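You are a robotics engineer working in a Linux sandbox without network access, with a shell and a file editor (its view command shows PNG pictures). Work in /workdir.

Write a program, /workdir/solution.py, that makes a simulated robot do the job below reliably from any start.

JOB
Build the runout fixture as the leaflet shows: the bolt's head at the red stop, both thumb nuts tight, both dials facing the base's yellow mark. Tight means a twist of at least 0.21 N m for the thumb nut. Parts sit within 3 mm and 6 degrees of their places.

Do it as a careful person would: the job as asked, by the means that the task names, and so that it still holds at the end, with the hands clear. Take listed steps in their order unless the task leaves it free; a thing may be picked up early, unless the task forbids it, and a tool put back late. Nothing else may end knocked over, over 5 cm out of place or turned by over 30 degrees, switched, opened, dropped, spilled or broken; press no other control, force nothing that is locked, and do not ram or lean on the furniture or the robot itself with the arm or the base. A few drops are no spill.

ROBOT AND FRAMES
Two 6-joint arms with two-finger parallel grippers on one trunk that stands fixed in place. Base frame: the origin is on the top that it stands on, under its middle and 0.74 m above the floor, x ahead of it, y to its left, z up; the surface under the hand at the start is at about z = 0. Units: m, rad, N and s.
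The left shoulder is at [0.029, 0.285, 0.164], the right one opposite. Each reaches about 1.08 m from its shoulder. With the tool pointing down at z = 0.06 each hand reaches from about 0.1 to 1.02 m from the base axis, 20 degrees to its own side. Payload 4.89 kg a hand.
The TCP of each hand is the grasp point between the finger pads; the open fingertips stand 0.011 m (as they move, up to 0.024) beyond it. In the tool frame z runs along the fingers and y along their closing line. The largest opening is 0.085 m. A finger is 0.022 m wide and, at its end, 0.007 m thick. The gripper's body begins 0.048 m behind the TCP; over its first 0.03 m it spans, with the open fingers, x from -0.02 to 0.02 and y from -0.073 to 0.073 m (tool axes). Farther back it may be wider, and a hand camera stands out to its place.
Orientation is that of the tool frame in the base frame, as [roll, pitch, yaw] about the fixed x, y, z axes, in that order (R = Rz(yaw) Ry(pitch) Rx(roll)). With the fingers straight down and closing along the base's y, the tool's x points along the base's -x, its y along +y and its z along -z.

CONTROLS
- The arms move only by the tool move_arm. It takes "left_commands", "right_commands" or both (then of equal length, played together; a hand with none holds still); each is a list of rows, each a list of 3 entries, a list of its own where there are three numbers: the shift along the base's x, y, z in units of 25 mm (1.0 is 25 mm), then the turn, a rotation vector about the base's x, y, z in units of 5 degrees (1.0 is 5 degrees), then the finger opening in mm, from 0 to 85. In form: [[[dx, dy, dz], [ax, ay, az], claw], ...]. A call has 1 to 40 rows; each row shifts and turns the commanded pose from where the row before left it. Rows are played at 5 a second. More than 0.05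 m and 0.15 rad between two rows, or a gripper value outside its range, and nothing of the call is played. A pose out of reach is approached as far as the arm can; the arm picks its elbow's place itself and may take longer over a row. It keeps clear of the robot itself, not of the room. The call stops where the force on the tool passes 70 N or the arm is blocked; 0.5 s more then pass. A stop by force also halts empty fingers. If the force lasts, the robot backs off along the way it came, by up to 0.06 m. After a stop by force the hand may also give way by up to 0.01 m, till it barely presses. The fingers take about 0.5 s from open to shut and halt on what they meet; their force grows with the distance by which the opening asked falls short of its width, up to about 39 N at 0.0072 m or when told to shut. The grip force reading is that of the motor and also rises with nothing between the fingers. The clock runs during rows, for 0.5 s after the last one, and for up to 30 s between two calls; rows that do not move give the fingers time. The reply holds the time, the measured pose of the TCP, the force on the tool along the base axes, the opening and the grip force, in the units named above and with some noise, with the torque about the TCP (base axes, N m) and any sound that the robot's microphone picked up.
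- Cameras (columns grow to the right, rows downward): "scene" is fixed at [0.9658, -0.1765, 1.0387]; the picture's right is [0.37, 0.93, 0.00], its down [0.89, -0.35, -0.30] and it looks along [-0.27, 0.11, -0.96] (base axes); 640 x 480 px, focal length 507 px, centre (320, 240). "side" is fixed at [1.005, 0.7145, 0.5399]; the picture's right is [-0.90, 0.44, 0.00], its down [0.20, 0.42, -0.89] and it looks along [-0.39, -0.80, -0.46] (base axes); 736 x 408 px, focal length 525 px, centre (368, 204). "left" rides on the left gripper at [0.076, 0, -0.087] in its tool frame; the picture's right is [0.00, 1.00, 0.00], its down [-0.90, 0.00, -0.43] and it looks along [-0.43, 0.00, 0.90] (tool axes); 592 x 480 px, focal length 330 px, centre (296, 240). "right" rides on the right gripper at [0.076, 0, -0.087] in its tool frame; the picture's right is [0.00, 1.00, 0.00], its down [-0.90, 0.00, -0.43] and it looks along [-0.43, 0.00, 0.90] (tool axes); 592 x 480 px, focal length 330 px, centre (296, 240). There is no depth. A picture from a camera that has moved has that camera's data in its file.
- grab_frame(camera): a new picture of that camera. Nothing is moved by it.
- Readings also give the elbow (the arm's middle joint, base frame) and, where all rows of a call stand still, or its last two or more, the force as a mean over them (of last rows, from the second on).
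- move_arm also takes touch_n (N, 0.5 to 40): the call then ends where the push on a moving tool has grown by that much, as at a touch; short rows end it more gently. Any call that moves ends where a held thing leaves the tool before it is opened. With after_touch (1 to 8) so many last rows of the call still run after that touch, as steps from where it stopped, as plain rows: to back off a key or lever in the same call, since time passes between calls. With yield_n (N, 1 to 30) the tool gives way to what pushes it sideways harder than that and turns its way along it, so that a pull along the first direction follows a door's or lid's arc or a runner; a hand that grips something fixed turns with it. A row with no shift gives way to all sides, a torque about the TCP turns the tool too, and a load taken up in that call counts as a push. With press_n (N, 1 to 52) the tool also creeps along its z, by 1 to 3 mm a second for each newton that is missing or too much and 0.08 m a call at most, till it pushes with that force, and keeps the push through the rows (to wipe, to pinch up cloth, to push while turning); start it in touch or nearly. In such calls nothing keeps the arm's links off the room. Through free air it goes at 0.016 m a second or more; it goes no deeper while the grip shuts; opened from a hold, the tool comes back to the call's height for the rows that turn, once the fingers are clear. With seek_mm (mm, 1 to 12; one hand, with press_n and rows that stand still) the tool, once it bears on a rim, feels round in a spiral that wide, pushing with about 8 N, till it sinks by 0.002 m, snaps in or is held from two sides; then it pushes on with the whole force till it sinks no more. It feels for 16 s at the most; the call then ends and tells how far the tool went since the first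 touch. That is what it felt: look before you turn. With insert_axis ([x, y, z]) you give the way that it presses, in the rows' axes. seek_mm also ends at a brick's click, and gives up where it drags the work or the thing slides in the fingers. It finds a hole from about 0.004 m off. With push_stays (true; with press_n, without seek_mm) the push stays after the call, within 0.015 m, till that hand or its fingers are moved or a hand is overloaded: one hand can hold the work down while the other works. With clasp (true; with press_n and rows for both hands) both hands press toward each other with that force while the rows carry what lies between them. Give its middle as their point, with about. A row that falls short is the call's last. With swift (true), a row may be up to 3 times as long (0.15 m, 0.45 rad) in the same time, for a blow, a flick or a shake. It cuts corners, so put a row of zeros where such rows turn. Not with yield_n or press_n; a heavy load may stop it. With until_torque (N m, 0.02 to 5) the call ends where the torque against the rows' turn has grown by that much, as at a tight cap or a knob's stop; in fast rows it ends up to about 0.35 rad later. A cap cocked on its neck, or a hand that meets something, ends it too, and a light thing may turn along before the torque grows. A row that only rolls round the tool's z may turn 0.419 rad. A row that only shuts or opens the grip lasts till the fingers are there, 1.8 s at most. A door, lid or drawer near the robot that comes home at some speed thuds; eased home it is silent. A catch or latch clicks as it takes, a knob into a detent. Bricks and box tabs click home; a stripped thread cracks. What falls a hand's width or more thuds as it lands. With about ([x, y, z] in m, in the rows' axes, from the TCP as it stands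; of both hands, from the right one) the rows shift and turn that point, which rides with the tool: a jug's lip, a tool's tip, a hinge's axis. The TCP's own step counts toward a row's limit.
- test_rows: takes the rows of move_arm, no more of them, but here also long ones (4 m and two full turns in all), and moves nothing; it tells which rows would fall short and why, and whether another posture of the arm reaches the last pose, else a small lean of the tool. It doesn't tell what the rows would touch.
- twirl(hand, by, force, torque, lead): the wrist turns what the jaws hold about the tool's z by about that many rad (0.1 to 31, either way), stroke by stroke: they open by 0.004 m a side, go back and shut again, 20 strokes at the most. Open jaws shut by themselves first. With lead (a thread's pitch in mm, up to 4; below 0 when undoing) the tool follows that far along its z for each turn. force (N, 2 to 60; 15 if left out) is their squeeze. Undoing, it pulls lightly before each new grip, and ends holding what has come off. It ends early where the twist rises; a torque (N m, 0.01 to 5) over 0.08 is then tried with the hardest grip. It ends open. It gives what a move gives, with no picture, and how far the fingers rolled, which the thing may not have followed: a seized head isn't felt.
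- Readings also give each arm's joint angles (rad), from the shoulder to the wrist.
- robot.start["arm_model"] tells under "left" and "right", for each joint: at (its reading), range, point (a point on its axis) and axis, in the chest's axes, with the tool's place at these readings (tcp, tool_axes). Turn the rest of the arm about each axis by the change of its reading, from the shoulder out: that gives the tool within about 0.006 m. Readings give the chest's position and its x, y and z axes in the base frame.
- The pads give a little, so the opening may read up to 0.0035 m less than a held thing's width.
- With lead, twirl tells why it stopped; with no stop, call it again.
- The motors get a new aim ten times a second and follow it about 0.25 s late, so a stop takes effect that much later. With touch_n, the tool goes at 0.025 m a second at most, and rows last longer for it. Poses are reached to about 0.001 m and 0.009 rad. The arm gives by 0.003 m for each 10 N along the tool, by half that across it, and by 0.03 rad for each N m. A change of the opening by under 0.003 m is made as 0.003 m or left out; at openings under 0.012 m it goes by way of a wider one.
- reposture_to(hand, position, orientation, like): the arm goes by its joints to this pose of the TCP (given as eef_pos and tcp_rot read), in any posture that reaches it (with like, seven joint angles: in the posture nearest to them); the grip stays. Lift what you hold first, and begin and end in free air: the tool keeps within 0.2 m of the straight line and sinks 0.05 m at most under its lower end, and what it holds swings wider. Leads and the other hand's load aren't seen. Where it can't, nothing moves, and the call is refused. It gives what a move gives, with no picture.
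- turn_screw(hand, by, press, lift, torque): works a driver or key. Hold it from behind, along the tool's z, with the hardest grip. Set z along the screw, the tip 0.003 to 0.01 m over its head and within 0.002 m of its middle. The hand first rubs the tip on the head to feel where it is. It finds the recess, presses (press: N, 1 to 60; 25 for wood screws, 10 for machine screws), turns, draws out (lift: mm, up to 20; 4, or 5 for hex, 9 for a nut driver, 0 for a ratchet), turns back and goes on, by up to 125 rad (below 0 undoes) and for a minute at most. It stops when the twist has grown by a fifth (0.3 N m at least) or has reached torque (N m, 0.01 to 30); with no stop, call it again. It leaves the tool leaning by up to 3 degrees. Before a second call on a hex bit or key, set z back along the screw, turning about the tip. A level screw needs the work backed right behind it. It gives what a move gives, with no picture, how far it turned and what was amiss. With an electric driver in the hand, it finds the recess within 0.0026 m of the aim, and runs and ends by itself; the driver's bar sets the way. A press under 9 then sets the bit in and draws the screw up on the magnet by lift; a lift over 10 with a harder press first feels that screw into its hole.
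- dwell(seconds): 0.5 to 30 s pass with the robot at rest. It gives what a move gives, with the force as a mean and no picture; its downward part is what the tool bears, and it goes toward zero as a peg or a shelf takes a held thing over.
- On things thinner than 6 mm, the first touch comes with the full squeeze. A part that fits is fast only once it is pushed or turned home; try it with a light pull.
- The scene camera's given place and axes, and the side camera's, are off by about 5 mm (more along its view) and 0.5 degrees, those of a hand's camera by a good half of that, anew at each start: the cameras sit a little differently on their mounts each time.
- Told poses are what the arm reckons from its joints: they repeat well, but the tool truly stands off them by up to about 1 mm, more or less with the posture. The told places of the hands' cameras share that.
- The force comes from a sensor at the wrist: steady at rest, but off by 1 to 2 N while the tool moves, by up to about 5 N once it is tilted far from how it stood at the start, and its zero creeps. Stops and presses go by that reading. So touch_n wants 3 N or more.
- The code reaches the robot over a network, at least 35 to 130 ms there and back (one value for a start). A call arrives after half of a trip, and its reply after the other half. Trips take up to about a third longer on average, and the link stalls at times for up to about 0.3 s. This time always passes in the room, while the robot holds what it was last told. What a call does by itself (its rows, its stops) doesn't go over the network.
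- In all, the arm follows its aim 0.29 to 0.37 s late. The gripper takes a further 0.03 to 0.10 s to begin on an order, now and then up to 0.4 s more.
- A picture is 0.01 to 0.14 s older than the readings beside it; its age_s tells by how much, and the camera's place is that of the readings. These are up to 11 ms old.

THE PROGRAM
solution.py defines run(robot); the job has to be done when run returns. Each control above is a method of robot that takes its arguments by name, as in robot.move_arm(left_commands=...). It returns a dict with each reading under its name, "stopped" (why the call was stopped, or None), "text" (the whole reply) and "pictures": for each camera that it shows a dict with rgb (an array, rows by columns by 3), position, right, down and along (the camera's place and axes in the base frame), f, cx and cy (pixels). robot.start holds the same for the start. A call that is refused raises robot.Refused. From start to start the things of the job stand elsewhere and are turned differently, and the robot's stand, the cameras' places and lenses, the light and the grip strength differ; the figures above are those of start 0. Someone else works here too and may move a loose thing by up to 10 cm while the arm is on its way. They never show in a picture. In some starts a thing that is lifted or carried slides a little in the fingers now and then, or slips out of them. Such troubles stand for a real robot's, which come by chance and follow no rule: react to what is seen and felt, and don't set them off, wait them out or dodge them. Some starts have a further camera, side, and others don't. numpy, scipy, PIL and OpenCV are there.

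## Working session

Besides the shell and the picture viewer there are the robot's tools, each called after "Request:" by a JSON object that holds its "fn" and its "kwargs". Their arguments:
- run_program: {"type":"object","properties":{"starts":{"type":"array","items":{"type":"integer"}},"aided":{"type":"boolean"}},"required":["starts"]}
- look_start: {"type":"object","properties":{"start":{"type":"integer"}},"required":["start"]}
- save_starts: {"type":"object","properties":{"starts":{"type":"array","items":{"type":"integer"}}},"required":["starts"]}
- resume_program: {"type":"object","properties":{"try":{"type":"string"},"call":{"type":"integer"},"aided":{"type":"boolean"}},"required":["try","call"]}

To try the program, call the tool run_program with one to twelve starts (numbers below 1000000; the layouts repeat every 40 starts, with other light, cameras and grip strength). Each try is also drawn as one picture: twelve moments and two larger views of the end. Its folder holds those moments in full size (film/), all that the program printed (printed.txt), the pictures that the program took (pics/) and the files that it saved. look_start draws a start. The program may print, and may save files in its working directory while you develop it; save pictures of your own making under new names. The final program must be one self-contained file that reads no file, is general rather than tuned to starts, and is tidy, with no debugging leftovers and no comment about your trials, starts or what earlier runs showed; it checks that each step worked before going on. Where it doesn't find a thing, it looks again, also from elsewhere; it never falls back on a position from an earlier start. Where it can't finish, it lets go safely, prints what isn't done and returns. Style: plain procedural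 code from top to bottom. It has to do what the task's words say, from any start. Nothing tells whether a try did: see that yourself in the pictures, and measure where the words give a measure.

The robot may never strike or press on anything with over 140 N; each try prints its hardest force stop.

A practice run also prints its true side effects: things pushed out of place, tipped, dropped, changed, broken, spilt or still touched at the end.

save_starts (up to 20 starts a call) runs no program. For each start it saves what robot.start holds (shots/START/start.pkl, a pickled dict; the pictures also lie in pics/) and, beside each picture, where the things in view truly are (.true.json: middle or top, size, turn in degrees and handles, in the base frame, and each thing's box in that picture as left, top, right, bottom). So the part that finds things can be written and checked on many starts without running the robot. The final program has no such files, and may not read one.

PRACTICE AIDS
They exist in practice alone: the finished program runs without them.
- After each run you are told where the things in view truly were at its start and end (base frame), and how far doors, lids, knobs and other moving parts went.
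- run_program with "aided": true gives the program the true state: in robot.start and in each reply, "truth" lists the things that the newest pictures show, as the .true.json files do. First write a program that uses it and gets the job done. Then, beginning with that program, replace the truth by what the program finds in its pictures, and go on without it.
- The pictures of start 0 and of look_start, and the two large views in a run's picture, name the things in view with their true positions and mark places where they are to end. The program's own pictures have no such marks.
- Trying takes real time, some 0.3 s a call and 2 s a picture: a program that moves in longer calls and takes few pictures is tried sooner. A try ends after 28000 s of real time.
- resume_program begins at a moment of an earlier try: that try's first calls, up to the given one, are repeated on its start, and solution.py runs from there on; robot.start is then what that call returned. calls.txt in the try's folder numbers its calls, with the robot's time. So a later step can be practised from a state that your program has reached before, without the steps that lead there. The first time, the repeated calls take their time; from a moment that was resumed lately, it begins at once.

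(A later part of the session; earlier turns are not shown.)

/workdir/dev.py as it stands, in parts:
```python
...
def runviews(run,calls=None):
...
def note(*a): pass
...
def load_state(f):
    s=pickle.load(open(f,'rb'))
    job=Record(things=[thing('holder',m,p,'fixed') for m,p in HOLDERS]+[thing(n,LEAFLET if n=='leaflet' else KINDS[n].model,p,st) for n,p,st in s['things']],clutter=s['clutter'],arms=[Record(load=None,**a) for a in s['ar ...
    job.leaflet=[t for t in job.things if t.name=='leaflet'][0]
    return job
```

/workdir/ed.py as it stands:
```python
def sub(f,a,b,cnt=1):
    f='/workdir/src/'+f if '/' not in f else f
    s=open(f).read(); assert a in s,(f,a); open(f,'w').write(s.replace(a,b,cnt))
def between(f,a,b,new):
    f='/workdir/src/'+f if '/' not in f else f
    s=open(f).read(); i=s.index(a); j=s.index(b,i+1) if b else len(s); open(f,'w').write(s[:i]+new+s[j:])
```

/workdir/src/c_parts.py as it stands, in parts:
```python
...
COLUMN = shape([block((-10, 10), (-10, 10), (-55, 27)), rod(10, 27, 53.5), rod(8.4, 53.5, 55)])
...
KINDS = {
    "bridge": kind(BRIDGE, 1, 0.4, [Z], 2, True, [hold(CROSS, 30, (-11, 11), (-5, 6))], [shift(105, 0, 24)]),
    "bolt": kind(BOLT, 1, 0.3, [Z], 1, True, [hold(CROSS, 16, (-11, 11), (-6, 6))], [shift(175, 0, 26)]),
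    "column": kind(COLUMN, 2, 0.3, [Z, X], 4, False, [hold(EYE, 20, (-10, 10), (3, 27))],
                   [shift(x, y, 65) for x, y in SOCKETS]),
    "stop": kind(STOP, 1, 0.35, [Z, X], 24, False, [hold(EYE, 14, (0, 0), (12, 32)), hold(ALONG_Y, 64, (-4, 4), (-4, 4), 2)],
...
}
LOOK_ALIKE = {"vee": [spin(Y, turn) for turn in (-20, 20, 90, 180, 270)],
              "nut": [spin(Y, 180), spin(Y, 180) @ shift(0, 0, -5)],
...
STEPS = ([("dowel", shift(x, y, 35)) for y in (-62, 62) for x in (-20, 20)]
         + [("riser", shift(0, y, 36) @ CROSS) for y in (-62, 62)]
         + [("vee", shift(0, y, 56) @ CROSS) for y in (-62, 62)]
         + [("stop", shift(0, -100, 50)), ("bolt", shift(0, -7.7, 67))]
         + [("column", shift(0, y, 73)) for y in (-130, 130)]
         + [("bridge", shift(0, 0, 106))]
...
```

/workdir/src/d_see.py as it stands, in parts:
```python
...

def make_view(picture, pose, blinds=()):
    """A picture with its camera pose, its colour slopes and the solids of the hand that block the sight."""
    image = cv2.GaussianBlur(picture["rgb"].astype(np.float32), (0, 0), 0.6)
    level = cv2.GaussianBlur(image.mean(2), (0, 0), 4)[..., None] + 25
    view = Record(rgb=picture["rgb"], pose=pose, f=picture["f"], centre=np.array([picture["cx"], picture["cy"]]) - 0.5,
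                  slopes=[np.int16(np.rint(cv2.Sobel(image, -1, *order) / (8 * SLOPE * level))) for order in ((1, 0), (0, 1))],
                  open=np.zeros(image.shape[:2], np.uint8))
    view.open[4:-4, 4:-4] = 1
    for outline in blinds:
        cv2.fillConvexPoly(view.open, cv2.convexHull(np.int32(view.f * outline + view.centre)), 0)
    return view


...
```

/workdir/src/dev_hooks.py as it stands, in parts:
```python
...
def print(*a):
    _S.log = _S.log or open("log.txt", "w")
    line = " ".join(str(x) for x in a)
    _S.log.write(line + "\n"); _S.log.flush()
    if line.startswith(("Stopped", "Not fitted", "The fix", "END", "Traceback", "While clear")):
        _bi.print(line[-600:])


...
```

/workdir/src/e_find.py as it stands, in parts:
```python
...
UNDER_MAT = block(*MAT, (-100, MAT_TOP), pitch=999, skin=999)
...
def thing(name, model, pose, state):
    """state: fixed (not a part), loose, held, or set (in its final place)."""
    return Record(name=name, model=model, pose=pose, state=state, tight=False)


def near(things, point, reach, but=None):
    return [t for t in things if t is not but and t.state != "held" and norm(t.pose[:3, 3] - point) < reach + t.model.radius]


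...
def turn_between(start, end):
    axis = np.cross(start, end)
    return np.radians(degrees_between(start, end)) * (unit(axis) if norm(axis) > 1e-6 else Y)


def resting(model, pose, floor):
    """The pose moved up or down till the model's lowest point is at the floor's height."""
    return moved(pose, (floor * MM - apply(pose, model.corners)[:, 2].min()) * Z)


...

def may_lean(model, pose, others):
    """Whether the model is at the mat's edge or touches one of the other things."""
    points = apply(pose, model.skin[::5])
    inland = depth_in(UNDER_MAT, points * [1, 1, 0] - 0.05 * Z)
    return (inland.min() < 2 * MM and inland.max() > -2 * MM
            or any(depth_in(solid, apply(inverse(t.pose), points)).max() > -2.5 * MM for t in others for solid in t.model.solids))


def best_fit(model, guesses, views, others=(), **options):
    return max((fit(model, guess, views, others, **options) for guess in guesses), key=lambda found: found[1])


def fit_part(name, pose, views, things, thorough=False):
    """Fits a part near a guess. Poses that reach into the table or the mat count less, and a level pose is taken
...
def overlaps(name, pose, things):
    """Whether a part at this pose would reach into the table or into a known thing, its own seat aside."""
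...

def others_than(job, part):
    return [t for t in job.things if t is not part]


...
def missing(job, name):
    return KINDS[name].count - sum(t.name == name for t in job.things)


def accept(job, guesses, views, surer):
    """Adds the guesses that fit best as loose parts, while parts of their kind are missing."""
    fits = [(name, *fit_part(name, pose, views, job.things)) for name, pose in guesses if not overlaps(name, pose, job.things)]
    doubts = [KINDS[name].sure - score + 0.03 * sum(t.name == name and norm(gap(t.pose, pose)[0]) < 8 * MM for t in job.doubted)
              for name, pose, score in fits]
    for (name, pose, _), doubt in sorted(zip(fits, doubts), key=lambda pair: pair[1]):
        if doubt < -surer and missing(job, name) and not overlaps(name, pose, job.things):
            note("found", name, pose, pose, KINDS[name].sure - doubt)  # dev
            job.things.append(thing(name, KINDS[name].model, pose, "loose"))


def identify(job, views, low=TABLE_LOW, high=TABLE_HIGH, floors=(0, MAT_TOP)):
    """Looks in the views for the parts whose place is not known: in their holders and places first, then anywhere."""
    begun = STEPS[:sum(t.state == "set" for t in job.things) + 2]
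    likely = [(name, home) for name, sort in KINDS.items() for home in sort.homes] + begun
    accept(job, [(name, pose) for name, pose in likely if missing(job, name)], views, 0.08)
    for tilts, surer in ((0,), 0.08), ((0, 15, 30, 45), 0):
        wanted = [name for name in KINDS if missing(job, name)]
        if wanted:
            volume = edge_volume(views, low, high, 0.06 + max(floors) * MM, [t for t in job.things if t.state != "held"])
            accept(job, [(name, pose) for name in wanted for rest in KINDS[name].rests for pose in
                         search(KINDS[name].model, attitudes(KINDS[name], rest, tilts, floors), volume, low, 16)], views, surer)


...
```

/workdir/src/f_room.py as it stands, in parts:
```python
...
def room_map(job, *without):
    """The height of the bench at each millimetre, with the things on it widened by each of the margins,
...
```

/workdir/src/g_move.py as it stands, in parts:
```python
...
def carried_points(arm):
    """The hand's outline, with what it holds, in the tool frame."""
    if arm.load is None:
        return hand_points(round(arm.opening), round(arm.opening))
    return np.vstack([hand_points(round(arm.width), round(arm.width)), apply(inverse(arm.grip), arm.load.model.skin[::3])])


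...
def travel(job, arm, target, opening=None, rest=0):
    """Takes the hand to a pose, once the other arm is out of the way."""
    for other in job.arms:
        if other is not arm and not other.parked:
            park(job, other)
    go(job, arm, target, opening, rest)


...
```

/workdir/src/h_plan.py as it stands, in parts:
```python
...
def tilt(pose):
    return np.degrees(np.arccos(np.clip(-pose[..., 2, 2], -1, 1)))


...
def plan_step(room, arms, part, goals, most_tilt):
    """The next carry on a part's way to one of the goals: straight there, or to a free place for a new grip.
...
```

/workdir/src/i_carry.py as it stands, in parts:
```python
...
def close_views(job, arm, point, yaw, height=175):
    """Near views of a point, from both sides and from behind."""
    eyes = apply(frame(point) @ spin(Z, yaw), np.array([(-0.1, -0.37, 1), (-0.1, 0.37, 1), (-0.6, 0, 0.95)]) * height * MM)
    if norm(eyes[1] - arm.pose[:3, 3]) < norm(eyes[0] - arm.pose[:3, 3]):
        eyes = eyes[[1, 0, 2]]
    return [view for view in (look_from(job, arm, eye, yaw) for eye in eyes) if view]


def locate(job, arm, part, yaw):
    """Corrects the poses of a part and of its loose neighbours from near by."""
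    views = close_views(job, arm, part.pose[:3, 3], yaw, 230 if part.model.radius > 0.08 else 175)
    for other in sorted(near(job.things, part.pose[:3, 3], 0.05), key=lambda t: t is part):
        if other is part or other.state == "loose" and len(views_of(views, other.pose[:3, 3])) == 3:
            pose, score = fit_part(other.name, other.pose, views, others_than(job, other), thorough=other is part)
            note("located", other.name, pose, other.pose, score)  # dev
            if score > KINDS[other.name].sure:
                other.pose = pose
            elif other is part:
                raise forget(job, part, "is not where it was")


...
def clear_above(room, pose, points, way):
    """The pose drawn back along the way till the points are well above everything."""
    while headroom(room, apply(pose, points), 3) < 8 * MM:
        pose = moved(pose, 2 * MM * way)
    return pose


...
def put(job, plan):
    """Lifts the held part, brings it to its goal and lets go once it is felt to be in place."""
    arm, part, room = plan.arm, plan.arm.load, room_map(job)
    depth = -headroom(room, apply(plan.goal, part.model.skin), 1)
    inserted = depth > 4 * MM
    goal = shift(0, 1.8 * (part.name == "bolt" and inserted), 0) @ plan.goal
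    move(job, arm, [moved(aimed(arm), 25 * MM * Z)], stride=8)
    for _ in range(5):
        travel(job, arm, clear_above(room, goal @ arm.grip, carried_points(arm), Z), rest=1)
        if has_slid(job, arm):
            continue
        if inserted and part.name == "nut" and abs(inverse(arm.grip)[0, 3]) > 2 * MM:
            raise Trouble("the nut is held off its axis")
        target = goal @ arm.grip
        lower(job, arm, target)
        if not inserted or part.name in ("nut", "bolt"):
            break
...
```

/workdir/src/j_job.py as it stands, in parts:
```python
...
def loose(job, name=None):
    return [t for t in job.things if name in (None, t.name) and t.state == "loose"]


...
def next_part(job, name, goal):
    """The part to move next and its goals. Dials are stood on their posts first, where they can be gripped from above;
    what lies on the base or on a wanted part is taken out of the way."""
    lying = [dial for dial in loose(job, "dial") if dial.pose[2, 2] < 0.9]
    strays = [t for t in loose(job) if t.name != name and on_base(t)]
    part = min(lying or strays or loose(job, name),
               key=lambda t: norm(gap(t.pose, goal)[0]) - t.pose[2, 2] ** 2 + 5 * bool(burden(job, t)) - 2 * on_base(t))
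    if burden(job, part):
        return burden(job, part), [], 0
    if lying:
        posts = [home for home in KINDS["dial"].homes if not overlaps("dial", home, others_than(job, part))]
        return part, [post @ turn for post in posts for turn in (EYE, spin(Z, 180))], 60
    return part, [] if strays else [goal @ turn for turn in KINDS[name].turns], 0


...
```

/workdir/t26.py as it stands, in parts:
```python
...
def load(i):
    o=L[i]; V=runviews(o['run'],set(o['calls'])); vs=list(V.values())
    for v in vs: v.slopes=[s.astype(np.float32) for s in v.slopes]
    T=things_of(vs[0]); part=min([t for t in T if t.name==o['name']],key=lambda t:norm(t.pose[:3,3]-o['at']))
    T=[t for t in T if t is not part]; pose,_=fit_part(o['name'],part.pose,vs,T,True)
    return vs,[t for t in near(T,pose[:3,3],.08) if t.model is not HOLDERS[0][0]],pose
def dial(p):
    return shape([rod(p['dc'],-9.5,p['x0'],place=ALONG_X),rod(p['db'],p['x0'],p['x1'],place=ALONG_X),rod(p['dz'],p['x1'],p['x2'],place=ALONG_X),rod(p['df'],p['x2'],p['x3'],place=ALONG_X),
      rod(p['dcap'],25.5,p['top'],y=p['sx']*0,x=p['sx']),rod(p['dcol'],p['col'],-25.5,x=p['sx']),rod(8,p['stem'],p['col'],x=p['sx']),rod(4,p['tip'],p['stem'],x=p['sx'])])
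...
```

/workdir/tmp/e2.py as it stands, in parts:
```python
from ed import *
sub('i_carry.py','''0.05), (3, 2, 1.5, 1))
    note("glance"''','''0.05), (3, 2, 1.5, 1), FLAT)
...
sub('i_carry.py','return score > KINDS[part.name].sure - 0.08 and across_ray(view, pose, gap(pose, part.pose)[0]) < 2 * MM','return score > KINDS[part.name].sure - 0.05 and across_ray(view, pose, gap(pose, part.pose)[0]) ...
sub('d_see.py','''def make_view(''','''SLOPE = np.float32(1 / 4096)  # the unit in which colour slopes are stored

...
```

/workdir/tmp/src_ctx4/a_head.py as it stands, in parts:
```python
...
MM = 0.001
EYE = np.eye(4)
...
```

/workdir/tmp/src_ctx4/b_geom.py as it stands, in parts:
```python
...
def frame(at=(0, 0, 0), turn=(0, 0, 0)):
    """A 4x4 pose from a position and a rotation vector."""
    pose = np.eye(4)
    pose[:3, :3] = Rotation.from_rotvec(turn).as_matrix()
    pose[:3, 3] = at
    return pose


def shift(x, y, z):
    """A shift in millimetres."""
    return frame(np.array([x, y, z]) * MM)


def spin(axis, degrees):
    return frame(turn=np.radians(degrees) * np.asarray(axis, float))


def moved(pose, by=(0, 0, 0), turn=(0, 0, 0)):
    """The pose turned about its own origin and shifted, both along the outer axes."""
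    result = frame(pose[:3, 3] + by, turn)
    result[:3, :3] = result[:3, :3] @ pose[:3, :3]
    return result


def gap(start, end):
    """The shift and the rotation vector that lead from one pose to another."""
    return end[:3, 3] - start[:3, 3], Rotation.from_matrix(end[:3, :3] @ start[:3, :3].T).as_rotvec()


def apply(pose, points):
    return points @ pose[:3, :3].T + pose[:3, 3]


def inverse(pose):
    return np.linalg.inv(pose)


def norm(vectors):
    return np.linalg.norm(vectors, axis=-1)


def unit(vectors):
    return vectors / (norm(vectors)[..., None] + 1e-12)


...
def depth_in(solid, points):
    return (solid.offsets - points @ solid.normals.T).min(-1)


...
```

```bash
cd /workdir; cat > t50.py <<'E'
from dev import *
def sharp(rgb):
    g=np.float32(rgb).mean(2)
    m=[np.hypot(cv2.Sobel(b,-1,1,0),cv2.Sobel(b,-1,0,1)) for b in (g,cv2.GaussianBlur(g,(0,0),1.5))]
    top=m[1]>np.percentile(m[1],99)
    return np.median(cv2.dilate(m[0],np.ones((3,3)))[top]/cv2.dilate(m[1],np.ones((3,3)))[top])
def noise(rgb):
    g=np.float32(rgb); return np.median(abs(g-cv2.GaussianBlur(g,(0,0),1)))*1.48
if __name__=='__main__':
    R=[]
    for n in range(40):
        r=tools.load(n)
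        for h in('left','right'): im=r['pictures'][h]['rgb']; R.append((round(float(sharp(im)),2),round(float(noise(im)),1),int(im.mean()),n,h[0]))
    print(sorted(R))
    for run in ['023_start10','023_start11','023_start5']:
        V=runviews(run,lambda d:d['call']<80)
        for h in('left','right'): print(run,h,np.round([sharp(v.rgb)*100 for v in V.values() if v.d.arm==h]))
E
python t50.py
```

```text
[(1.66, 0.9, 108, 27, 'r'), (1.67, 0.7, 115, 16, 'l'), (1.74, 0.8, 120, 25, 'l'), (1.78, 0.8, 112, 28, 'l'), (1.78, 1.4, 140, 10, 'l'), (1.82, 1.1, 131, 39, 'l'), (1.82, 1.1, 137, 34, 'l'), (1.82, 1.4, 122, 28, 'r'), (1.82, 1.5, 117, 6, 'r'), (1.83, 1.2, 102, 17, 'r'), (1.84, 1.2, 147, 8, 'l'), (1.84, 2.0, 120, 5, 'l'), (1.85, 1.1, 129, 33, 'r'), (1.86, 1.2, 123, 24, 'r'), (1.88, 1.2, 115, 37, 'l'), (1.88, 1.6, 115, 4, 'r'), (1.9, 1.2, 109, 9, 'r'), (1.9, 2.2, 133, 11, 'r'), (1.91, 0.9, 108, 30, 'r'), (1.93, 0.7, 124, 5, 'r'), (1.94, 0.7, 129, 1, 'r'), (1.95, 1.2, 141, 22, 'r'), (1.96, 1.0, 115, 19, 'r'), (1.98, 1.2, 128, 7, 'l'), (2.0, 0.7, 146, 26, 'l'), (2.0, 0.9, 129, 21, 'l'), (2.01, 1.4, 135, 12, 'r'), (2.01, 1.5, 144, 1, 'l'), (2.01, 2.2, 139, 8, 'r'), (2.04, 0.8, 105, 31, 'r'), (2.04, 1.1, 140, 27, 'l'), (2.04, 1.7, 117, 9, 'l'), (2.07, 0.7, 95, 30, 'l'), (2.07, 0.8, 108, 14, 'r'), (2.08, 0.9, 116, 25, 'r'), (2.08, 2.1, 124, 35, 'r'), (2.09, 0.8, 114, 3, 'r'), (2.12, 1.1, 127, 33, 'l'), (2.13, 0.7, 131, 35, 'l'), (2.15, 0.9, 124, 3, 'l'), (2.15, 1.3, 138, 20, 'r'), (2.16, 1.2, 131, 22, 'l'), (2.16, 1.5, 102, 29, 'r'), (2.17, 0.8, 121, 38, 'r'), (2.21, 0.7, 117, 23, 'r'), (2.21, 1.2, 134, 13, 'r'), (2.22, 0.9, 114, 6, 'l'), (2.22, 1.2, 119, 7, 'r'), (2.22, 1.2, 120, 18, 'l'), (2.22, 1.3, 99, 4, 'l'), (2.23, 1.0, 119, 31, 'l'), (2.23, 1.2, 115, 14, 'l'), (2.23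, 1.4, 134, 23, 'l'), (2.25, 1.2, 140, 11, 'l'), (2.25, 1.3, 103, 37, 'r'), (2.26, 1.0, 123, 2, 'r'), (2.26, 2.0, 130, 17, 'l'), (2.27, 0.9, 109, 34, 'r'), (2.27, 1.6, 115, 39, 'r'), (2.3, 0.8, 124, 19, 'l'), (2.3, 1.8, 125, 29, 'l'), (2.32, 1.2, 115, 0, 'l'), (2.32, 1.7, 118, 15, 'r'), (2.33, 1.3, 97, 16, 'r'), (2.35, 1.4, 126, 15, 'l'), (2.4, 1.6, 121, 18, 'r'), (2.42, 0.9, 127, 10, 'r'), (2.42, 1.0, 143, 32, 'l'), (2.42, 1.4, 118, 20, 'l'), (2.42, 1.9, 116, 36, 'l'), (2.44, 1.0, 114, 24, 'l'), (2.45, 1.0, 121, 26, 'r'), (2.45, 1.7, 129, 36, 'r'), (2.47, 0.9, 104, 0, 'r'), (2.5, 0.9, 96, 2, 'l'), (2.5, 1.0, 90, 21, 'r'), (2.5, 1.9, 126, 12, 'l'), (2.52, 0.9, 123, 13, 'l'), (2.55, 1.7, 116, 38, 'l'), (2.59, 1.6, 119, 32, 'r')]
023_start10 left [171. 177. 176. 179. 178. 177. 178. 179. 177. 178. 180. 181. 182. 181. 180. 176. 177. 172.]
023_start10 right [251. 251. 260. 222. 232. 250. 250. 251. 242. 242. 240. 232. 240. 256. 259. 261. 253. 247. 250. 264. 258.]
023_start11 left [209. 225. 223. 229. 231. 229. 226. 227. 227. 224. 228. 223. 225. 226. 227. 227. 222. 220.]
023_start11 right [195. 195. 199. 183. 194. 192. 193. 192. 190. 189. 189. 191. 189. 187. 196. 195. 192. 195. 194. 197. 191.]
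023_start5 left [178. 177. 181. 184. 186. 185. 185. 186. 186. 182. 185. 188. 182. 193. 189. 184. 183. 182.]
023_start5 right [200. 200. 202. 182. 191. 197. 197. 196. 194. 193. 197. 192. 190. 197. 197. 198. 196. 196. 197. 200. 198.]
```

```bash
cd /workdir; cat > t51.py <<'E'
from dev import *
import dev
def survey_views(run,hi=80):
    D=pickle.load(open(f'runs/{run}/views.pkl','rb')); 
    st=sorted(glob.glob(f'runs/{run}/state*.pkl'),key=lambda f:int(f.split('state')[1][:-4]))[0]
    job=load_state(st); n=int(st.split('state')[1][:-4])
    V=runviews(run,lambda d:6<d['call']<=n)
    A={a.name:a for a in job.arms}
    for v in V.values(): a=A[v.d.arm]; v.pose=inverse(a.bench)@v.d.told@a.mount
    return job,list(V.values())
def resharp(v,k):
    im=np.float32(v.rgb); im=im+k*(im-cv2.GaussianBlur(im,(0,0),1.2))
    w=make_view(dict(rgb=im,f=v.f,cx=v.centre[0]+.5,cy=v.centre[1]+.5),v.pose); v.slopes=w.slopes
if __name__=='__main__':
  for run in ['023_start10','023_start5']:
    job,V=survey_views(run)
    V=[v for v in V if v.d.arm=='left']
    T=[t for t in loose(job) if t.pose[1,3]>0.1]
    if run.endswith('10'): T.append(thing('column',COLUMN,shift(100,197,65),'loose'))
    rng=np.random.default_rng(0)
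    fake=[(n,resting(KINDS[n].model,shift(rng.uniform(-100,240),rng.uniform(150,420),0)@spin(Z,rng.uniform(0,360))@frame(turn=turn_between(KINDS[n].rests[-1],Z)),10)) for n in ['dial','nut','dowel','column']*25]
    fake=[(n,p) for n,p in fake if not overlaps(n,p,job.things+T)]
    for k in (0,.5,1,1.5,2.5):
        for v in V: resharp(v,k)
        s=[(t.name,round(fit_part(t.name,t.pose,V,others_than(job,t))[1],2)) for t in T]
        f=np.array([fit_part(n,p,V,job.things+T)[1] for n,p in fake[:30]])
        print(run,k,' '.join(f'{n} {x}' for n,x in s),'| false mean %.3f max %.3f'%(f.mean(),f.max()),flush=True)
E
python t51.py
```

```text
023_start10 0 washer 0.49 column 0.38 nut 0.47 nut 0.49 dial 0.38 washer 0.45 column 0.37 | false mean 0.064 max 0.113
023_start10 0.5 washer 0.52 column 0.4 nut 0.5 nut 0.51 dial 0.41 washer 0.47 column 0.39 | false mean 0.076 max 0.127
023_start10 1 washer 0.55 column 0.43 nut 0.52 nut 0.53 dial 0.44 washer 0.5 column 0.42 | false mean 0.092 max 0.145
023_start10 1.5 washer 0.58 column 0.46 nut 0.54 nut 0.54 dial 0.47 washer 0.53 column 0.45 | false mean 0.103 max 0.157
023_start10 2.5 washer 0.61 column 0.49 nut 0.58 nut 0.57 dial 0.51 washer 0.58 column 0.48 | false mean 0.120 max 0.174
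023_start5 0 washer 0.58 washer 0.59 column 0.47 column 0.45 nut 0.62 nut 0.57 dial 0.47 dial 0.45 | false mean 0.072 max 0.127
023_start5 0.5 washer 0.61 washer 0.6 column 0.5 column 0.48 nut 0.64 nut 0.6 dial 0.5 dial 0.49 | false mean 0.096 max 0.144
023_start5 1 washer 0.62 washer 0.63 column 0.53 column 0.51 nut 0.67 nut 0.62 dial 0.53 dial 0.52 | false mean 0.113 max 0.162
023_start5 1.5 washer 0.65 washer 0.64 column 0.55 column 0.53 nut 0.68 nut 0.63 dial 0.55 dial 0.55 | false mean 0.129 max 0.178
023_start5 2.5 washer 0.68 washer 0.67 column 0.59 column 0.56 nut 0.7 nut 0.66 dial 0.59 dial 0.58 | false mean 0.161 max 0.203
```

```bash
cd /workdir; cat > tmp/e4.py <<'E'
from ed import *
sub('d_see.py','''def make_view(picture, pose, blinds=()):
    """A picture with its camera pose, its colour slopes and the solids of the hand that block the sight."""
    image = cv2.GaussianBlur(picture["rgb"].astype(np.float32), (0, 0), 0.6)
''','''def sharpened(image):
    """The image, sharpened if its clearest edges are soft."""
    fine, coarse = (cv2.dilate(np.hypot(cv2.Sobel(grey, -1, 1, 0), cv2.Sobel(grey, -1, 0, 1)), None)
                    for grey in (image.mean(2), cv2.GaussianBlur(image.mean(2), (0, 0), 1.5)))
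    sharpness = np.median((fine / (coarse + 1))[coarse >= np.percentile(coarse, 98)])
    return image + float(np.clip(1.8 * (2.2 - sharpness), 0, 1.2)) * (image - cv2.GaussianBlur(image, (0, 0), 1.2))


def make_view(picture, pose, blinds=()):
    """A picture with its camera pose, its colour slopes and the solids of the hand that block the sight."""
    image = cv2.GaussianBlur(sharpened(picture["rgb"].astype(np.float32)), (0, 0), 0.6)
''')
between('e_find.py','def may_lean(','def best_fit(','''def touches(model, pose, others):
    points = apply(pose, model.skin[::5])
    return any(depth_in(solid, apply(inverse(t.pose), points)).max() > -2.5 * MM for t in others for solid in t.model.solids)


def may_lean(model, pose, others):
    """Whether the model is at the mat's edge or touches one of the other things."""
    inland = depth_in(UNDER_MAT, apply(pose, model.skin[::5]) * [1, 1, 0] - 0.05 * Z)
    return inland.min() < 2 * MM and inland.max() > -2 * MM or touches(model, pose, others)


''')
sub('e_find.py','''def others_than(''','''def floats(model, pose, things):
    return apply(pose, model.corners)[:, 2].min() > 0.034 and not touches(model, pose, near(things, pose[:3, 3], model.radius))


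def others_than(''')
sub('e_find.py','''        if doubt < -surer and missing(job, name) and not overlaps(name, pose, job.things):
            note("found", name, pose, pose, KINDS[name].sure - doubt)  # dev
            job.things.append(thing(name, KINDS[name].model, pose, "loose"))''','''        model = KINDS[name].model
        if doubt < -surer and missing(job, name) and not (overlaps(name, pose, job.things) or floats(model, pose, job.things)):
            note("found", name, pose, pose, KINDS[name].sure - doubt)  # dev
            job.things.append(thing(name, model, pose, "loose"))''')
sub('e_find.py','''    accept(job, [(name, pose) for name, pose in likely if missing(job, name)], views, 0.08)
    for tilts, surer in ((0,), 0.08), ((0, 15, 30, 45), 0):
''','''    for tilts, surer in ((0,), 0.08), ((0, 15, 30, 45), 0):
        accept(job, [(name, pose) for name, pose in likely if missing(job, name)], views, max(surer, 0.03))
''')
sub('e_find.py','for rest in KINDS[name].rests for pose in\n','for rest in KINDS[name].rests + PERCHES.get(name, []) for pose in\n')
sub('c_parts.py','LOOK_ALIKE = {','PERCHES = {"dial": [unit(Y + 0.45 * Z)]}  # further axes that may point up\nLOOK_ALIKE = {')
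sub('j_job.py','''    lying = [dial for dial in loose(job, "dial") if dial.pose[2, 2] < 0.9]''','''    lying = [dial for dial in loose(job, "dial") if dial.pose[2, 2] < 0.9 and name in ("dowel", "dial")]''')
sub('i_carry.py','travel(job, arm, clear_above(room, goal @ arm.grip, carried_points(arm), Z), rest=1)','travel(job, arm, moved(clear_above(room, goal @ arm.grip, carried_points(arm), Z), 16 * MM * Z), rest=1)')
sub('i_carry.py','[(-0.1, -0.37, 1), (-0.1, 0.37, 1), (-0.6, 0, 0.95)]','[(-0.18, -0.37, 1), (-0.18, 0.37, 1), (-0.6, 0, 0.95)]')
sub('i_carry.py','230 if part.model.radius > 0.08 else 175)','np.clip(3.4 * part.model.radius / MM, 175, 230) if part.name != "dial" else 175)')
E
PYTHONPATH=. python tmp/e4.py; cat > t52.py <<'E'
from t51 import *
for run in sys.argv[1:]:
    job,V=survey_views(run); old=loose(job)
    job.things=[t for t in job.things if t.state=='fixed']; t=time.time()
    identify(job,V)
    print(run,round(time.time()-t),'missing',[k for k in KINDS if missing(job,k)])
    for p in loose(job):
        d=min([norm(gap(o.pose,p.pose)[0]) for o in old if o.name==p.name]+[1])
        if d>.0015: print('  new',p.name,p.pose[:3,3]*1000,p.pose[2,:3],round(d*1000,1),fit_part(p.name,p.pose,V,others_than(job,p))[1])
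    for name,goal in STEPS[:1]:
        for p in loose(job,'dial'):
            posts = [home for home in KINDS["dial"].homes if not overlaps("dial", home, others_than(job, p))]
            pl=plan_step(room_map(job,p),job.arms,p,[post @ turn for post in posts for turn in (EYE, spin(Z, 180))],60)
            print('  plan',pl and (pl.arm.name,pl.final,round(pl.cost,1),pl.width,tilt(pl.start@pl.grip).round(),tilt(pl.goal@pl.grip).round()))
E
python t52.py 023_start10 023_start1
```

```text
023_start10 80 missing ['dial']
  new column [ 98.  196.5  65. ] [0. 0. 1.] 70.8 0.4148675091924151
  plan ('left', True, np.float64(3.0), 54, np.float64(45.0), np.float64(47.0))
023_start1 77 missing []
  new dial [-42.3 336.8  37.4] [-0.6 -0.7  0.3] 290.8 0.4757108966109431
  plan None
  plan None
```

```bash
cd /workdir && wc -l src/*.py && nproc && free -g
```

```text
   27 src/a_head.py
  146 src/b_geom.py
  116 src/c_parts.py
  216 src/d_see.py
   35 src/dev_collect.py
  133 src/dev_hooks.py
  228 src/e_find.py
  118 src/f_room.py
  232 src/g_move.py
  151 src/h_plan.py
  285 src/i_carry.py
  248 src/j_job.py
 1935 total
2
               total        used        free      shared  buff/cache   available
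Mem:               3           0           3           0           0           3
Swap:              0           0           0
```

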